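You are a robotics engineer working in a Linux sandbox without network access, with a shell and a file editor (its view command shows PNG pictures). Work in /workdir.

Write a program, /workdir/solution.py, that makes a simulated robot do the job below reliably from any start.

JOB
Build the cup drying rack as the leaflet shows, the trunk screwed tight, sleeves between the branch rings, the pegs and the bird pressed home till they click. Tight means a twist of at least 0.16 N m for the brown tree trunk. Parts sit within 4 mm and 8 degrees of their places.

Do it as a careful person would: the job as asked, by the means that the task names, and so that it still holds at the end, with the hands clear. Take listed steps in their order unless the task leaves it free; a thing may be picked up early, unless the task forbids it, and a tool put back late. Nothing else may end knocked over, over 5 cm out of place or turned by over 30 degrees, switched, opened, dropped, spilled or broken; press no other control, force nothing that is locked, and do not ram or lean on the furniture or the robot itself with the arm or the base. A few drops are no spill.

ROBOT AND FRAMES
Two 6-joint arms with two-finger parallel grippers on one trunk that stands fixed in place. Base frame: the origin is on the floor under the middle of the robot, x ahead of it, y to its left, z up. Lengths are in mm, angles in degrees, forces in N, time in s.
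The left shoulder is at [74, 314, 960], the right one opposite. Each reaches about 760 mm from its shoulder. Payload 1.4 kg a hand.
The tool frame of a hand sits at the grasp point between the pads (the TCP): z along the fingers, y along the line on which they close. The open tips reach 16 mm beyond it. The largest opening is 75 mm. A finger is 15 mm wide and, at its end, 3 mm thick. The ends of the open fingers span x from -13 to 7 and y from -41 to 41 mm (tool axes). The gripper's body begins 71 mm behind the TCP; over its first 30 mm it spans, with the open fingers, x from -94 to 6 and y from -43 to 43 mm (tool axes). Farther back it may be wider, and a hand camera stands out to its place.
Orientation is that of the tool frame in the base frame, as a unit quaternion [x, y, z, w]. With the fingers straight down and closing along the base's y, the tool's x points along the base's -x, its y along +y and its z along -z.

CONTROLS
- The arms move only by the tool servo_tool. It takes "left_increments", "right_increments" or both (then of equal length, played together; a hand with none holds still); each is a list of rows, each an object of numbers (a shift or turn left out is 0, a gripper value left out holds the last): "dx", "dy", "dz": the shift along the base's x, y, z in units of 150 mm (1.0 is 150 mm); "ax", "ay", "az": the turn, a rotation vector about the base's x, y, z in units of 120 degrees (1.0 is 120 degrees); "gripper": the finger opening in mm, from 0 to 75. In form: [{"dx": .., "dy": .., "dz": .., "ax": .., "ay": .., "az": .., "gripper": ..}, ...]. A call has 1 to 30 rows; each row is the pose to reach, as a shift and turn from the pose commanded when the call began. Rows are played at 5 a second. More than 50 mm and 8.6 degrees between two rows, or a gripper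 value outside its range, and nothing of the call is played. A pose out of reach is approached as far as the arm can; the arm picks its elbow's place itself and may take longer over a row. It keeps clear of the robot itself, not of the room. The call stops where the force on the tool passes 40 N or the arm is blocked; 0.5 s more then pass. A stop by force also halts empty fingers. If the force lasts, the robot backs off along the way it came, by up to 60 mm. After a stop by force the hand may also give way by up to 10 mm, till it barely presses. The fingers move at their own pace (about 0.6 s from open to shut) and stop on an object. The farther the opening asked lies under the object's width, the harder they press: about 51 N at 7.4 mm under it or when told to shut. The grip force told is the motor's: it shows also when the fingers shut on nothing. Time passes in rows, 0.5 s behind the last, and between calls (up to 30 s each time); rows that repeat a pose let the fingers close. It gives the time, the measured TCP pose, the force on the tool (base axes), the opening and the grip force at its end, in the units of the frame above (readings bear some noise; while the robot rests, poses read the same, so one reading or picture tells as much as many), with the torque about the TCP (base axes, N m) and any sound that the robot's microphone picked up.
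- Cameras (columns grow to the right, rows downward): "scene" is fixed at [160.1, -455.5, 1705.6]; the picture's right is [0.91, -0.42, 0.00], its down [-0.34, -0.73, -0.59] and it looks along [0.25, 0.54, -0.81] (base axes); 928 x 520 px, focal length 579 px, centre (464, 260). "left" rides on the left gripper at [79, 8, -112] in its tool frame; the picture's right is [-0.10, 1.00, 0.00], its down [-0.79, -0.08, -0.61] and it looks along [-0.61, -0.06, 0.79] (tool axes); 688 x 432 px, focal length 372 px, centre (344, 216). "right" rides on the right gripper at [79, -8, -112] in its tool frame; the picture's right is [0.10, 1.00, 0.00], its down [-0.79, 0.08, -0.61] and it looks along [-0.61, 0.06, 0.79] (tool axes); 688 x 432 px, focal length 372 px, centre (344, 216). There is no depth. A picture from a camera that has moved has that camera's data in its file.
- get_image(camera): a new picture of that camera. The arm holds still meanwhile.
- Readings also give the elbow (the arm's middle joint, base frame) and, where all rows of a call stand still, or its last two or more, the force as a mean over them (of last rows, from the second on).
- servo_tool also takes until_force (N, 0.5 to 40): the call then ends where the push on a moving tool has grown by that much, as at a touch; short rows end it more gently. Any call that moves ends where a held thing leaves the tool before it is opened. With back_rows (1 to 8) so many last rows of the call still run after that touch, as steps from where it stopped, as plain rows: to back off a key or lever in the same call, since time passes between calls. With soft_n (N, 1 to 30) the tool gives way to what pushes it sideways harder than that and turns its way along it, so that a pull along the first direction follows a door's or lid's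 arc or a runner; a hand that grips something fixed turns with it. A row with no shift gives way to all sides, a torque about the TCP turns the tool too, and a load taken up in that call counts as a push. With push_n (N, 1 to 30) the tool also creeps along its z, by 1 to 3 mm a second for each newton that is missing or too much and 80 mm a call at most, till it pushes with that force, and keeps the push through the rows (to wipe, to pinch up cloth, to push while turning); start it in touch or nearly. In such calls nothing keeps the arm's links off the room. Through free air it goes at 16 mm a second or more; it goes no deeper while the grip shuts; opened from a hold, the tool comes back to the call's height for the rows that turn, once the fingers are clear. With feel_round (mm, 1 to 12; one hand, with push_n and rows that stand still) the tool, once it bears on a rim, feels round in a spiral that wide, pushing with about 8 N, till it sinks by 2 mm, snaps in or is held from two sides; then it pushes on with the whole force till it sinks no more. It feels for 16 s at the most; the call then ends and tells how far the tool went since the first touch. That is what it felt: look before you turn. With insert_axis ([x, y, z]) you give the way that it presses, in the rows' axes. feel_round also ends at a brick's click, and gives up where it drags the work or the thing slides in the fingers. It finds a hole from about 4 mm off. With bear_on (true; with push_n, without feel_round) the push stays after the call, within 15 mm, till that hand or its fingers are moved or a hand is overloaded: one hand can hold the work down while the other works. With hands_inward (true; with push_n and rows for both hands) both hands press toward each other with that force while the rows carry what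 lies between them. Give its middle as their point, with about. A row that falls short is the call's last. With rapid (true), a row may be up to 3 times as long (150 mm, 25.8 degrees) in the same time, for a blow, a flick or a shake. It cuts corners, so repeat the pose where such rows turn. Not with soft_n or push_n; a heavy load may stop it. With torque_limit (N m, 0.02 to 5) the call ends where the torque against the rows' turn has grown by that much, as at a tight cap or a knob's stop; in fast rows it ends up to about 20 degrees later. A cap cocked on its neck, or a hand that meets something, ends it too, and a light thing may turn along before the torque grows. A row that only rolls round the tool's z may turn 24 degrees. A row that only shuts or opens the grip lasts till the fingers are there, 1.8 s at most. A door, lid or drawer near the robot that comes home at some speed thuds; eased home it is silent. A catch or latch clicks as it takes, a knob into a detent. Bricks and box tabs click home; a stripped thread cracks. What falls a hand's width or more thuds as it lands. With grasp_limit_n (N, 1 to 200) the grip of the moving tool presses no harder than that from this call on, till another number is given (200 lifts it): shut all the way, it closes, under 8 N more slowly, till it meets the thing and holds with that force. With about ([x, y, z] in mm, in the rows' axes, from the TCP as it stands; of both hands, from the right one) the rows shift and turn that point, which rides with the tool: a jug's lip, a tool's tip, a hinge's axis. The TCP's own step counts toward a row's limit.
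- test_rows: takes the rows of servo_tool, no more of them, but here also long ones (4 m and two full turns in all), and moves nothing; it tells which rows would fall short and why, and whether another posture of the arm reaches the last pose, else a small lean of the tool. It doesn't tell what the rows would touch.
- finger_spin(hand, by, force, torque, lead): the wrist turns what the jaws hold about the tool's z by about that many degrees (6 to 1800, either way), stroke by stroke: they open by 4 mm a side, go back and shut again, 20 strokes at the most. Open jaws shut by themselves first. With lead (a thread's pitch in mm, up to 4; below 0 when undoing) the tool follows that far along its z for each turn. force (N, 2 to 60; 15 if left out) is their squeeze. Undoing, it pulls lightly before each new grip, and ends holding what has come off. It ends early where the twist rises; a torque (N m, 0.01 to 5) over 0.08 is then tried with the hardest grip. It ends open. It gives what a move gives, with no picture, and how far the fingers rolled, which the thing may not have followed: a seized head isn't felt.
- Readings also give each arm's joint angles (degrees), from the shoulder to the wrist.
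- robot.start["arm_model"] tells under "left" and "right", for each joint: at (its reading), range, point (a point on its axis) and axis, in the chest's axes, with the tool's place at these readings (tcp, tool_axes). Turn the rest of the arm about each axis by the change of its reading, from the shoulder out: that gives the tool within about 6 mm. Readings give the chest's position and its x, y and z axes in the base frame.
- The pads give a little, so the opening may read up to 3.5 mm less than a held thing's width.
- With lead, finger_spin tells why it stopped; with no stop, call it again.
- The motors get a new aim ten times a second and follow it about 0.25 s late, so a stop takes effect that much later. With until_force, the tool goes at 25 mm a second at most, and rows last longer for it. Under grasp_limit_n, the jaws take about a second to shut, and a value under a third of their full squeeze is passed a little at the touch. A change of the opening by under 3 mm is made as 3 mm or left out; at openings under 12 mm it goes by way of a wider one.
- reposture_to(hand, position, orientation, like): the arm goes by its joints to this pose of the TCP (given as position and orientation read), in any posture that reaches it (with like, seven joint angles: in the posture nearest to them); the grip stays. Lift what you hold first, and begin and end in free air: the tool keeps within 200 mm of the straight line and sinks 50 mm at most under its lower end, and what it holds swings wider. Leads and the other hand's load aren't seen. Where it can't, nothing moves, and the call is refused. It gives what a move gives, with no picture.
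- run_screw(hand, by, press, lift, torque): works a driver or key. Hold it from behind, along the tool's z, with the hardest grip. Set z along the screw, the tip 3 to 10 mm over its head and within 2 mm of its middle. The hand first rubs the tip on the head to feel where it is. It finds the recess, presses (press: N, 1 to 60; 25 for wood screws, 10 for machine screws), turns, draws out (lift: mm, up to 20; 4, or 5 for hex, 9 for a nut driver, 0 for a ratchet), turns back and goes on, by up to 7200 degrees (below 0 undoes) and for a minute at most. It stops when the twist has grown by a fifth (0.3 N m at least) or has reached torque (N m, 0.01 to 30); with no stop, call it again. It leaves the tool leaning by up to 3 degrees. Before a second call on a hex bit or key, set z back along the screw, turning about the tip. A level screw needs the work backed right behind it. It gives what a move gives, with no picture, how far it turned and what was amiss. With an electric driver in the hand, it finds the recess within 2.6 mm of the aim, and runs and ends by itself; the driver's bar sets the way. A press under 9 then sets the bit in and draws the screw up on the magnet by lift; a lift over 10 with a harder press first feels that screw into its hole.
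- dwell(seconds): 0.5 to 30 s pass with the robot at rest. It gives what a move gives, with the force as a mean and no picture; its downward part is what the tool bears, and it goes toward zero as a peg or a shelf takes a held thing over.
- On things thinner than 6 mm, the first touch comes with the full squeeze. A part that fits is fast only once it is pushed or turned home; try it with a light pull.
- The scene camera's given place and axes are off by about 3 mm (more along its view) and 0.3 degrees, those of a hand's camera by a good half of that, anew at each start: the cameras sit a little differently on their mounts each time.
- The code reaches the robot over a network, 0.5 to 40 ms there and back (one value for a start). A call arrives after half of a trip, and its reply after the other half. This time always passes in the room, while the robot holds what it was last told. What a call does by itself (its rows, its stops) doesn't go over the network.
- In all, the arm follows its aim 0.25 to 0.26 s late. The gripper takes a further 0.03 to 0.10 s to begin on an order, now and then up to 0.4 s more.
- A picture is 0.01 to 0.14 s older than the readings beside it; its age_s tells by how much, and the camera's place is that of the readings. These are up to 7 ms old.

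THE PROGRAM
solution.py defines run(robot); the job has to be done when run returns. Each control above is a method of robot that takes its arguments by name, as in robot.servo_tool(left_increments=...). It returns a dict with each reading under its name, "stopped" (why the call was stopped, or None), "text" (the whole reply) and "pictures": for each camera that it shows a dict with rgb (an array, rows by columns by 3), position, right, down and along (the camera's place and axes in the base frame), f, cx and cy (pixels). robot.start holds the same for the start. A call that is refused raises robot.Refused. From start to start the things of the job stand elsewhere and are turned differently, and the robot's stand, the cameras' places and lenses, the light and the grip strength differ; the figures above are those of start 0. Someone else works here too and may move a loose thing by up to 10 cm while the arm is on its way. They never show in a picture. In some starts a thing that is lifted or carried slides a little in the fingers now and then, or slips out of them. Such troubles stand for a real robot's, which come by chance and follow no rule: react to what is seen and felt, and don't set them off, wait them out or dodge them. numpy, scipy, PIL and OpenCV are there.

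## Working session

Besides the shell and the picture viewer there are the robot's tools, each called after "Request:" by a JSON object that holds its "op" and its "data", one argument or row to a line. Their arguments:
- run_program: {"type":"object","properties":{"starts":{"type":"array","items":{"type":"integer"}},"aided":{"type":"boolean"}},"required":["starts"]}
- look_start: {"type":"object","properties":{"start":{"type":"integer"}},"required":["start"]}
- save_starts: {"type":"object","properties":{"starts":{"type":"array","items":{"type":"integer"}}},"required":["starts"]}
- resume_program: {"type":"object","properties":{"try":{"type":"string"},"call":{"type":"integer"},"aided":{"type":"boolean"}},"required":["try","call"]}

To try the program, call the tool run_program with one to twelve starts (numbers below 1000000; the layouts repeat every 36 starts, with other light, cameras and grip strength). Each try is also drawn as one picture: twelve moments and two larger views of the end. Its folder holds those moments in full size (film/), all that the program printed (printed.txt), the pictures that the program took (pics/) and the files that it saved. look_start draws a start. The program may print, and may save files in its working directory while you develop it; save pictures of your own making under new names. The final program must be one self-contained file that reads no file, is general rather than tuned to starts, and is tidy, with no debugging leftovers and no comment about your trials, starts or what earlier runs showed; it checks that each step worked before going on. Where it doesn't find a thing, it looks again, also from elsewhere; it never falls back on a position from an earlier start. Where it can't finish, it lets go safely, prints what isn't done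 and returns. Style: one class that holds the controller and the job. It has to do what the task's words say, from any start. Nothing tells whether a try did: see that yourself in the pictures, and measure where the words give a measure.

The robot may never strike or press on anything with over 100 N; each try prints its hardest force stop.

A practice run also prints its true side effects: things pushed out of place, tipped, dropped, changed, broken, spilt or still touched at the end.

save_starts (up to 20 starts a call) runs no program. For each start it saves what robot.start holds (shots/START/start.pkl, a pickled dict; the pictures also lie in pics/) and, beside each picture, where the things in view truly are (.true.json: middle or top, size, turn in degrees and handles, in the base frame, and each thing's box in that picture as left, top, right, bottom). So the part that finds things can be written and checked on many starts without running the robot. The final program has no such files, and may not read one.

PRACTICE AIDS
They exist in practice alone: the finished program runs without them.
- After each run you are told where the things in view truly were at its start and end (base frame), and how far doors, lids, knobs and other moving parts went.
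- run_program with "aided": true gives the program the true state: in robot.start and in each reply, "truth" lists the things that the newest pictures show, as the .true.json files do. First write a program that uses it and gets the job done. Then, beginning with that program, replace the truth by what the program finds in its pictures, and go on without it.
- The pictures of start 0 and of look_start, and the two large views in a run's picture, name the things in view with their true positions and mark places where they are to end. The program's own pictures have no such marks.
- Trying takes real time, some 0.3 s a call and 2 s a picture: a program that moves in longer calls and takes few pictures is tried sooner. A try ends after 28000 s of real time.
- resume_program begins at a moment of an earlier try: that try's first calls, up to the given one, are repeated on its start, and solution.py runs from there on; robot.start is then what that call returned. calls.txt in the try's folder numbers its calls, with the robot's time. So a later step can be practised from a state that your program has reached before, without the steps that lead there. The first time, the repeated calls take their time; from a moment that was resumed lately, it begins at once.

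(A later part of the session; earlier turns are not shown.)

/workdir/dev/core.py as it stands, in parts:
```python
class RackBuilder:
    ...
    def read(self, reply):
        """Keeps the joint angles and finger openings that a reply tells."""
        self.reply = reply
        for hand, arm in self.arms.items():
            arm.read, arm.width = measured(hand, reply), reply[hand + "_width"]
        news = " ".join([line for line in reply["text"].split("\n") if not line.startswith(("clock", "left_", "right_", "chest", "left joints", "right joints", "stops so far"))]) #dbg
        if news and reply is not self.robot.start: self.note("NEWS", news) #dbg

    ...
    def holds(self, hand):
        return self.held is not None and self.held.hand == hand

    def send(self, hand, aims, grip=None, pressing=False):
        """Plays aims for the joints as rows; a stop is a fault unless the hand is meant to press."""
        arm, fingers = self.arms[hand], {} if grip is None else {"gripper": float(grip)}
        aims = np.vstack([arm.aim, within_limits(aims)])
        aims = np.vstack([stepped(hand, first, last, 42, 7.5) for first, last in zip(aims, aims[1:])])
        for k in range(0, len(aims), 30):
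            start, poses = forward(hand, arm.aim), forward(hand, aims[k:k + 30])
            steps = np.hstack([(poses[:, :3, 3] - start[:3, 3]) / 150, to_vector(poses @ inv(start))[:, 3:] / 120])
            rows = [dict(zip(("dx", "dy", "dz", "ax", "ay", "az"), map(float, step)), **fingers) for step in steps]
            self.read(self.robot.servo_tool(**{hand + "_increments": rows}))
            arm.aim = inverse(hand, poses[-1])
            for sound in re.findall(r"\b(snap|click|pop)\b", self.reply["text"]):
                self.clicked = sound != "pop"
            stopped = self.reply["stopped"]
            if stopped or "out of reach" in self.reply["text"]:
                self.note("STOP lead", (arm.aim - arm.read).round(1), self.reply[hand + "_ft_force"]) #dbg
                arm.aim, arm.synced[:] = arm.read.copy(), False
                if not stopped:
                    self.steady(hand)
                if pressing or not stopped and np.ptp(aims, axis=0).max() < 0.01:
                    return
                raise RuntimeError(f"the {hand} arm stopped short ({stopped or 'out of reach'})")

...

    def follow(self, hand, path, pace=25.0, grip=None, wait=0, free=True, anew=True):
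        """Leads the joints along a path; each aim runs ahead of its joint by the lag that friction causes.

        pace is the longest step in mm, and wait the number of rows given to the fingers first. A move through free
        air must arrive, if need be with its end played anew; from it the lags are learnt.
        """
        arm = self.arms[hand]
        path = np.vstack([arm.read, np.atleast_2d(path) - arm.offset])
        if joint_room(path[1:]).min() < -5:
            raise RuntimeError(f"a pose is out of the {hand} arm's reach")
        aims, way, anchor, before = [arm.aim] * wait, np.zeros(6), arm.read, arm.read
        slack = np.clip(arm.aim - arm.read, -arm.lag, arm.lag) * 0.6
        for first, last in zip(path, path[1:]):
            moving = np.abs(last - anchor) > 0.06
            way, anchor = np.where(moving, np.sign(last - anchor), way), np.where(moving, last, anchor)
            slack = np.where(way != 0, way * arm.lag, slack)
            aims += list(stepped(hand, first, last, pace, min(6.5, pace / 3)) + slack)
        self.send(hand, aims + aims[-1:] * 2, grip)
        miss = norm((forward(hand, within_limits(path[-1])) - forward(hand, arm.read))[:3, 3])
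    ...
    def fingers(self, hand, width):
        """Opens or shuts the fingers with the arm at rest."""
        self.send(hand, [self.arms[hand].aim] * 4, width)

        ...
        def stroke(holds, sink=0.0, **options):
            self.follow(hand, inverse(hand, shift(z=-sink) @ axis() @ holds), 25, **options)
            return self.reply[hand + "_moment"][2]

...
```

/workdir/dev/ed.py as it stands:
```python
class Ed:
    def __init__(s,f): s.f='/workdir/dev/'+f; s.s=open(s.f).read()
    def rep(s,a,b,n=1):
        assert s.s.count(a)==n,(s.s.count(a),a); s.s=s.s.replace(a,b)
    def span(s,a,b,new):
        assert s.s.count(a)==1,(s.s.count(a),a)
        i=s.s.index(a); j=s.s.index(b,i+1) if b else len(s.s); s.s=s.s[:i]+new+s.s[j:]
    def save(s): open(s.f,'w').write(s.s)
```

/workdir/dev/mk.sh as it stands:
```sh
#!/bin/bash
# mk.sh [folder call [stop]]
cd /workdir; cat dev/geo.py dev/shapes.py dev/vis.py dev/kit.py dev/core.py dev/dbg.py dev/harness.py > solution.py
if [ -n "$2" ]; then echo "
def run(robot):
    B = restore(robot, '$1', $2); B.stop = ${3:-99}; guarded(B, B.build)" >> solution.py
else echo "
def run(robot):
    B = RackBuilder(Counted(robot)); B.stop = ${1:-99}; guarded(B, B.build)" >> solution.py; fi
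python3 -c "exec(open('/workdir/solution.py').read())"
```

```bash
cd /workdir; sed -n 831,1203p dev/core.py
```

```text
        return goal

    def land(self, goal, aside):
        """Lines the held part up over a pose on the base, or aside of it, and lowers it with the shoulder alone."""
        hand, arm, slant, entry = self.held.hand, self.arms[self.held.hand], self.held.kind.slant, goal[2, 3]
        grasp = inv(self.held.grasp)
        offset = apply(turn(2, yaw_of(grasp)), (aside[0] - 0.2 * slant, aside[1], 0))
        goal = goal @ shift(*offset) @ slanted(grasp, slant)
        hover, near = 12.0 if entry == TRUNK_TOP else 8.0, False
        for _ in range(5):
            if not near:
                for height, pace in ((hover + 7, 10), (hover, 4)):
                    self.glide(hand, self.base @ shift(z=height) @ goal @ inv(self.held.grasp), pace)
                arm.rest = arm.read + 0.25 * np.clip(arm.aim - arm.read, -arm.lag, arm.lag)
                self.trace = [] #dbg
                self.nudge(hand, self.landing(self.base @ goal)[1], np.arange(6) > 2)
            pose, sure = self.watch(entry, 1.5)
            if not sure:
                raise RuntimeError("the base was lost from sight")
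            above = pose[2, 3] - entry
            near = above > 3.5 and lean_of(inv(goal) @ pose) < 4 and norm((pose - goal)[:2, 3]) < 12
            hover += np.clip(7 - above, 0, 8) * (above <= 3.5)
            if near and self.line_up(self.base @ goal, 0.55) < 3:
                break
        if not near:
            raise RuntimeError(f"the {self.held.kind.name} could not be lined up")
        drop = self.landing(self.base @ goal)[2] + arm.read[1] - arm.rest[1]
        dips = [0, 1.0, *np.linspace(1.2, 2.5 + drop, 6), 2.5 + drop]
        self.send(hand, arm.rest + np.outer(dips, SHOULDER_ONLY))
        self.note("      dropped", (inv(self.base) @ self.tool(hand) @ self.held.grasp)[:3, 3].round(1)) #dbg

    def sweep(self, start):
        """Drags a part that has landed that far from its place lightly across it; gives whether it caught."""
        hand, foot = self.held.hand, self.held.grasp[:3, 3]
        first = apply(self.tool(hand), foot)
        for drag in np.arange(1.0, 2.9, 0.3):
            self.press(hand, 1, foot, -np.sign(start) * drag)
            moved = norm((apply(self.tool(hand), foot) - first)[:2])
            self.trace.append(round(float(moved), 1)) #dbg
            if moved > abs(start) + 9:
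                return False
        return True

    def sinks(self, step):
        """Presses on a part that has landed; gives whether it has gone in. A part that snaps is pressed home."""
        sort, place, entry, _ = step
        held = self.held
        grasp, prior, foot = held.grasp, held.prior, held.grasp[:3, 3]
        for force in (11, 18, 23, 27) if sort.snaps else (6, 9):
            self.press(held.hand, force, foot)
            if self.clicked:
                self.ease(held.hand)
            if self.clicked:
                return True
            if force > 11:
                if force > 20 and heights.max() > -4.5:
                    break
                continue
            pose, sure = self.watch(entry, 3, pressed=True)
            # The height by the grasp as it was is the surer one: a part in a hole is hard to see.
            heights = np.array([pose[2, 3], (pose @ inv(held.grasp) @ grasp)[2, 3]]) - entry
            if not sort.snaps and heights.max() < -4.5 and norm(pose[:2, 3] - place) < 5:
                return True
            if sure and heights.min() > -1.2:
                break
        if sure and held.prior is prior and abs(heights[0]) < (6 if sort.snaps else 3.5):
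            self.set_depth(heights[0])
        return False

    def enter(self, step, goal):
        """Lands the held part on its place till it has gone in."""
        sort, hand = step[0], step[0].hand
        for aside in PROBES if sort.snaps or sort.slant else SWEEPS:
            self.land(goal, aside)
            unloaded, caught = self.base, True
            self.trace = [] #dbg
            if sort.slant:
                self.press(hand, 3, self.held.grasp[:3, 3], drag=2.5)
                self.stand_up(3, 1.5)
            elif abs(aside[0]) >= 3:
                caught = self.sweep(aside[0])
            else:
                self.press(hand, 3, self.held.grasp[:3, 3])
            caught = caught and self.sinks(step)
            self.note("  IN" if caught else "  MISS", sort.name, "attempt", aside, self.trace) #dbg
            self.base, self.base_doubt = unloaded, None
            if caught:
                return
            self.ease(hand)
        raise RuntimeError(f"the {sort.name} would not go in")

    def stand_up(self, force, drag):
        """Turns the held part upright about its foot, which goes on pressing down and towards the camera's side."""
        hand, grasp = self.held.hand, self.held.grasp
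        pose = self.tool(hand) @ grasp
        push = apply(turn(2, yaw_of(self.tool(hand))), (drag, 0, -force))
        path = inverse(hand, between(pose, upright(pose), np.linspace(0, 1, 7)[1:]) @ inv(grasp))
        self.follow(hand, [joints + yield_under(hand, joints, grasp[:3, 3], push) for joints in path], 9, free=False)

    def push_home(self, step, goal):
        """Takes the part, which has gone in, the rest of the way."""
        sort, _, entry, seat = step
        hand, grasp = sort.hand, self.held.grasp
        if entry == TRUNK_TOP and not sort.snaps:
            levels = np.arange(entry - 12, seat + 0.5, -2.0)
            poses = self.base @ shift(z=levels - entry) @ goal @ inv(grasp)
            clear = self.clearance(hand, poses, sort.thick + 9, self.obstacles()) > 2.5
            self.ease(hand)
            self.glide(hand, poses[max(0, np.argmin(np.append(clear, False)) - 1)], 6, free=False)
            self.note("    lowered to", (inv(self.base) @ self.tool(hand) @ grasp)[:3, 3].round(1), "want", levels[max(0, np.argmin(np.append(clear, False)) - 1)], self.reply[hand + "_ft_force"]) #dbg
        elif not sort.snaps:
            self.press(hand, 6, grasp[:3, 3])
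        self.ease(hand)

    def let_go(self, step):
        """Opens the fingers and counts the part as seated."""
        sort, place, _, seat = step
        pose = self.tool(sort.hand) @ self.held.grasp
        if sort is HOOP:
            self.free_hoop(pose)
        else:
            self.fingers(sort.hand, sort.thick + (sort.gap if sort is TRUNK else 9))
        self.held = None
        yaw = yaw_of(inv(self.base) @ pose)
        self.seated.append(SimpleNamespace(kind=sort, seat=shift(*place, seat) @ turn(2, yaw)))

    def free_hoop(self, pose):
        """Lets go of a hoop gently. If it tips in the play of its holes, the fingers stand it up again."""
        for widths in ((14, 21), (0, 14, 21), (0, 14, 21), (0, 14, 21)):
            for width in widths:
                self.fingers(HOOP.hand, width)
            found = fit(self.look(HOOP.hand), HOOP.standing, pose, spread(1, (0.3, 3, 0.3)), draws=3000)
            self.note("  freed %.2f/%d lean %.1f" % (found.share, found.count, lean_of(inv(self.base) @ found.pose))) #dbg
            if found.share < 0.6 or lean_of(inv(self.base) @ found.pose) < 2.3:
                return

    def inspect(self, view, step):
        """The pose on the base in which a picture shows the part that was put in last, or None."""
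        sort, _, entry, seat = step
        place = step[1] #dbg
        part = self.seated.pop()
        self.see_rack(view, paint(view, sort.standing.solids, self.base @ part.seat, 8), 2, stack=entry == TRUNK_TOP)
        hidden, best = self.cover(view, self.in_front(view, self.base @ part.seat), 2), None
        self.seated.append(part)
        for height in np.arange(0, entry - seat + 1, 8.0):
            for spin in (0, -12, 12, -26, 26) if sort.period == 90 else (0,):
                found = fit(view, sort.standing, self.base @ shift(z=height) @ part.seat @ turn(2, spin),
                            spread((0.6, 0.6, 2.5), (1.5, 1.5, min(4, sort.period / 20))), hidden, draws=3000)
                if best is None or found.share > best.share + 0.08:
                    best = found
                if best.share > 0.75:
                    break
            if best.share > 0.55:
                break
        pose = inv(self.base) @ best.pose
        self.note("  CHECK", sort.name, "%.2f/%d" % (best.share, best.count), (pose[:3, 3] - (*place, seat)).round(1), "lean %.1f yaw %.1f" % (lean_of(pose), wrap(yaw_of(pose), sort.period)), "click", self.clicked, self.text); self.show(view, self.items + [(sort.standing, best.pose)]) #dbg
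        return pose if best.share > 0.5 and best.count > 20 else None

    def check_seat(self, step):
        """Looks whether the part that was put in last sits as it should; if not, it counts as loose again."""
        sort, place, entry, seat = step
        part, faulty, fast = self.seated[-1], [], sort.snaps and self.clicked
        for aside in (None, 0, 35):
            if aside is None:
                view = self.look(sort.hand)
            else:
                view = self.look_at(sort.hand, apply(self.base, (*place, seat)), BASE_TOP + entry + 110, aside)
            pose = self.inspect(view, step)
            if pose is None:
                continue
            aligned = lean_of(pose) < 7 and abs(wrap(yaw_of(pose), sort.period)) < 6
            if fast == sort.snaps and pose[2, 3] < seat + 4.5 and aligned:
                part.seat = shift(*place, seat) @ turn(2, yaw_of(pose))
                return
            faulty.append(pose)
            if len(faulty) == 2 and not fast:
                self.seated.pop()
                self.loose.append(SimpleNamespace(kind=sort, pose=self.base @ pose, worth=1.0))
                raise RuntimeError(f"the {sort.name} does not sit right")
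        if not faulty and not fast:
            self.seated.pop()
            self.search(sort, self.base[:3, 3])
            if not self.missing(sort):
                raise RuntimeError(f"the {sort.name} came to stand elsewhere")
            self.seated.append(part)
        self.doubts.append(f"the {sort.name} was put in, but not seen to sit right")

    def holds_round_trunk(self):
        """The hand's poses on the trunk for the longest safe stroke, in the order of tightening."""
        tilt, yaw = np.meshgrid((25.0, 30.0, 35.0, 40.0), np.arange(170, -100, -6.0), indexing="ij")
        holds = shift(z=125) @ hand_down(yaw, tilt)
        axis = shift(*apply(self.base, (*STUD, 3)))
        margins = self.margin(TRUNK.hand, axis @ holds, 45, self.obstacles(self.seated[0]))
        worst = np.lib.stride_tricks.sliding_window_view(margins, 20, axis=1).min(-1)
        row, first = np.unravel_index(np.argmax(np.minimum(worst, 14) - tilt[:, :1] / 5), worst.shape)
        self.note("screw", tilt[row, 0], yaw[row, first], worst[row, first]) #dbg
        return holds[row, first:first + 20]

    def see_trunk(self):
        """Measures where the trunk stands and how far it still is from its seat."""
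        trunk, view = self.seated[0], self.look(TRUNK.hand)
        self.see_rack(view, play=4)
        for play in (2, 7):
            found = fit(view, TRUNK.shape, self.base @ trunk.seat, spread((play, play, 1), (0.3, 0.3, 0)), draws=3000)
            if found.share > 0.6:
                break
        if found.share < 0.5:
            raise RuntimeError("the trunk was not seen on its stud")
        pose = inv(self.base) @ found.pose
        trunk.seat = shift(*STUD, np.clip(pose[2, 3], 0, 7))
        if norm(pose[:2, 3] - STUD) > 2.5:
            self.base, self.base_doubt = self.base @ shift(*(pose[:2, 3] - STUD)), None
        self.note("  trunk %.2f" % found.share, pose[:3, 3].round(1), "yaw %.1f" % yaw_of(self.base), self.text); self.show(view, self.items + [(TRUNK.shape, found.pose)]) if pose[2, 3] < 3 else 0 #dbg
        return pose[2, 3]

    def screw_trunk(self):
        """Turns the trunk down in strokes till the twist has risen above what tightness asks."""
        hand, trunk, every = TRUNK.hand, self.seated[0], self.holds_round_trunk()

        def axis():
            return shift(*(self.base @ trunk.seat)[:3, 3])

        def stroke(holds, sink=0.0, **options):
            self.follow(hand, inverse(hand, shift(z=-sink) @ axis() @ holds), 25, **options)
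            return self.reply[hand + "_moment"][2]

        def safe_holds():
            holds = every[self.margin(hand, axis() @ every, 45, self.obstacles(trunk)) > 4]
            if len(holds) < 6:
                raise RuntimeError("there is no room to turn the trunk")
            return holds

        holds = safe_holds()
        self.travel(hand, axis() @ holds[len(holds) // 2] @ shift(z=-60), grip=45)
        self.see_trunk()
        self.glide(hand, axis() @ holds[len(holds) // 2])
        try:
            stroke(holds[len(holds) // 2::-1])
            idle = np.mean([stroke(some) for some in np.array_split(holds, 3)])
            for _ in range(45):
                stroke(holds[::-1], grip=45, wait=3)
                height, holds = self.see_trunk(), safe_holds()
                self.glide(hand, axis() @ holds[0])
                self.fingers(hand, 0)
                for some in np.array_split(holds[1:], 3 if height < 3 else 1):
                    twist = stroke(some, 2.0 if height < 3 else 1.2, free=False) - idle
                    self.note("    twist %.2f w %.1f" % (twist, self.arms[hand].width), "idle %.2f" % idle, self.reply[hand + "_ft_force"]) #dbg
                    self.firm += twist > TIGHT + 0.04 and height < 3
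                    if self.firm >= 2:
                        trunk.seat = shift(*STUD, 0)
                        return
            raise RuntimeError("the trunk did not come tight")
        finally:
            self.ease(hand)
            self.fingers(hand, 45)
            self.glide(hand, self.tool(hand) @ shift(z=-45))
            self.rise(hand, 30)

    def put_in(self, step):
        """Puts a part in its place. One that is held from a failed try has most likely slid, and is taken anew."""
        sort = step[0]
        if self.held and self.held.tried and not sort.planted:
            self.set_down(self.better_place(self.held))
        if self.held is None:
            self.fetch(step)
        self.clicked, self.held.tried = False, True
        goal = self.approach(step)
        try:
            self.enter(step, goal)
            self.push_home(step, goal)
        except self.troubles:
            if not (sort.snaps and self.clicked):
                raise
        self.let_go(step)
        self.rise(sort.hand, 85 if sort is TRUNK else 32 if step[2] < TRUNK_TOP else 45)

    def install(self, index):
        """Does a step of the leaflet, or what is left of it."""
        if len(self.seated) == index:
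            self.put_in(LEAFLET[index])
        self.check_seat(LEAFLET[index])

    # ------------------------------------------------------------ the job

    def persist(self, action, *arguments):
        """Does something; after a trouble it gets clear, takes its bearings anew and tries again."""
        for count in range(6):
            try:
                if count:
                    self.recover(thorough=count in (2, 4))
                return action(*arguments)
            except self.troubles as trouble:
                self.note("TROUBLE", trouble); self.checkpoint("trouble") #dbg
                if not isinstance(trouble, RuntimeError): self.note("ODD", traceback.format_exc()[-700:]) #dbg
                if count == 5:
                    raise

    def back_off(self):
        """Lifts the working hand, with what it still holds, away from the work."""
        hand = self.active
        self.ease(hand)
        if self.held and self.arms[self.held.hand].width < self.held.kind.thick - 4.5:
            self.held = None
        self.rise(hand, 40 + (self.height_to_clear(self.tool(hand) @ self.held.grasp) if self.holds(hand) else 0))

    def recover(self, thorough):
        """Backs off and looks where the base stands now; if thorough, also where the loose parts stand."""
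        hand = self.active
        self.back_off()
        if self.trays:
            self.find_base(hand)
        if self.placed and thorough and not self.held:
            self.survey(hand)
        if self.placed and not any(part.kind is HOLDER for part in self.seated):
            self.bring_base(18, 12)

    def prepare(self):
        """Calibrates the arms, finds the parts, and brings the base within reach of both hands."""
        self.persist(self.calibrate)
        for hand in ("right", "left"):
            self.persist(self.survey, hand)
        self.far = max(tray[0, 3] for tray in self.trays.values()) + 165
        self.note("FOUND", len(self.loose), [(p.kind.name[:3], *p.pose[:2, 3].round().astype(int).tolist(), round(float(p.worth), 2)) for p in self.loose]); self.checkpoint("surveyed") #dbg
        self.persist(self.bring_base)
        self.placed = True

    def assemble(self):
        """Takes the leaflet's steps in their order."""
        for index, step in enumerate(LEAFLET):
            if index < len(self.seated) and self.firm >= 2 or index >= self.stop: continue #dbg
            self.checkpoint("step %d" % len(self.seated)) #dbg
            self.persist(self.install, index)
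            if step[0] is TRUNK:
                self.persist(self.screw_trunk)
                self.persist(self.find_base, TRUNK.hand)
                self.persist(self.bring_base, 18, 12)

    def withdraw(self):
        """Stands a part that is still held back in its tray, and takes both hands clear."""
        self.back_off()
        if self.held:
            sort = self.held.kind
            self.set_down(shift(z=4) @ upright(self.held.origin) if sort.planted else self.better_place(self.held))
        for hand in (self.active, OTHER[self.active]):
            self.park(hand)

    def report(self):
        """Prints what is not done, or not sure."""
        left = [step[0].name for step in LEAFLET[len(self.seated):]]
        if left:
            self.doubts.append("not put in: " + ", ".join(left))
        if self.firm < 2:
            self.doubts.append("the trunk is not screwed tight")
        print("Not done or not sure: " + "; ".join(self.doubts) if self.doubts else "The rack is built.")

    def build(self):
        """Does the job. Where it can't go on, it lets go safely and tells what is left."""
        try:
            if self.trays: self.prepare = lambda: None if self.placed else (self.persist(self.bring_base), setattr(self, "placed", True)) #dbg
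            self.prepare()
            self.assemble()
        except self.troubles as trouble:
            self.note("GAVE UP", len(self.seated), trouble) #dbg
            self.doubts.append(str(trouble))
        self.checkpoint("end") #dbg
        for _ in range(3):
            try:
                self.withdraw()
                break
            except self.troubles as trouble:
                print("Could not get clear at once:", trouble)
        self.report()
        score(self) #dbg
```

```bash
cd /workdir/dev && cp core.py core_066.py && python3 - <<'EOF'
exec(open('ed.py').read())
e=Ed('core.py')
e.rep('''    def follow(self, hand, path, pace=25.0, grip=None, wait=0, free=True, anew=True):''','''    def follow(self, hand, path, pace=25.0, grip=None, free=True, anew=True):''')
e.rep('''        pace is the longest step in mm, and wait the number of rows given to the fingers first. A move through free
        air must arrive, if need be with its end played anew; from it the lags are learnt.''','''        pace is the longest step in mm. A move through free air must arrive, if need be with its end played anew;
        from it the lags are learnt.''')
e.rep('''aims, way, anchor, before = [arm.aim] * wait, np.zeros(6)''','''aims, way, anchor, before = [], np.zeros(6)''')
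e.rep('''                stroke(holds[::-1], grip=45, wait=3)
''','''                self.fingers(hand, 45)
                stroke(holds[::-1])
''')
e.rep('''            rows = [dict(zip(("dx", "dy", "dz", "ax", "ay", "az"), map(float, step)), **fingers) for step in steps]''','''            rows = [dict(zip(("dx", "dy", "dz", "ax", "ay", "az"), row), **fingers) for row in steps.round(8).tolist()]''')
e.save()
EOF
cd /workdir; grep -n "wait" dev/core.py; awk 'length>120 && !/#dbg$/' dev/core.py; dev/mk.sh; cat dev/ov.sh
```

```text
#!/bin/bash
for d in /workdir/runs/$1_start*; do echo "== ${d##*/}"; grep -E "TROUBLE|GAVE|SCORE|CRASH|NEWS" $d/log.txt | grep -v "heard: snap$" | sed 's/  */ /g' | cut -c1-${2:-130} | uniq -f1; done
```

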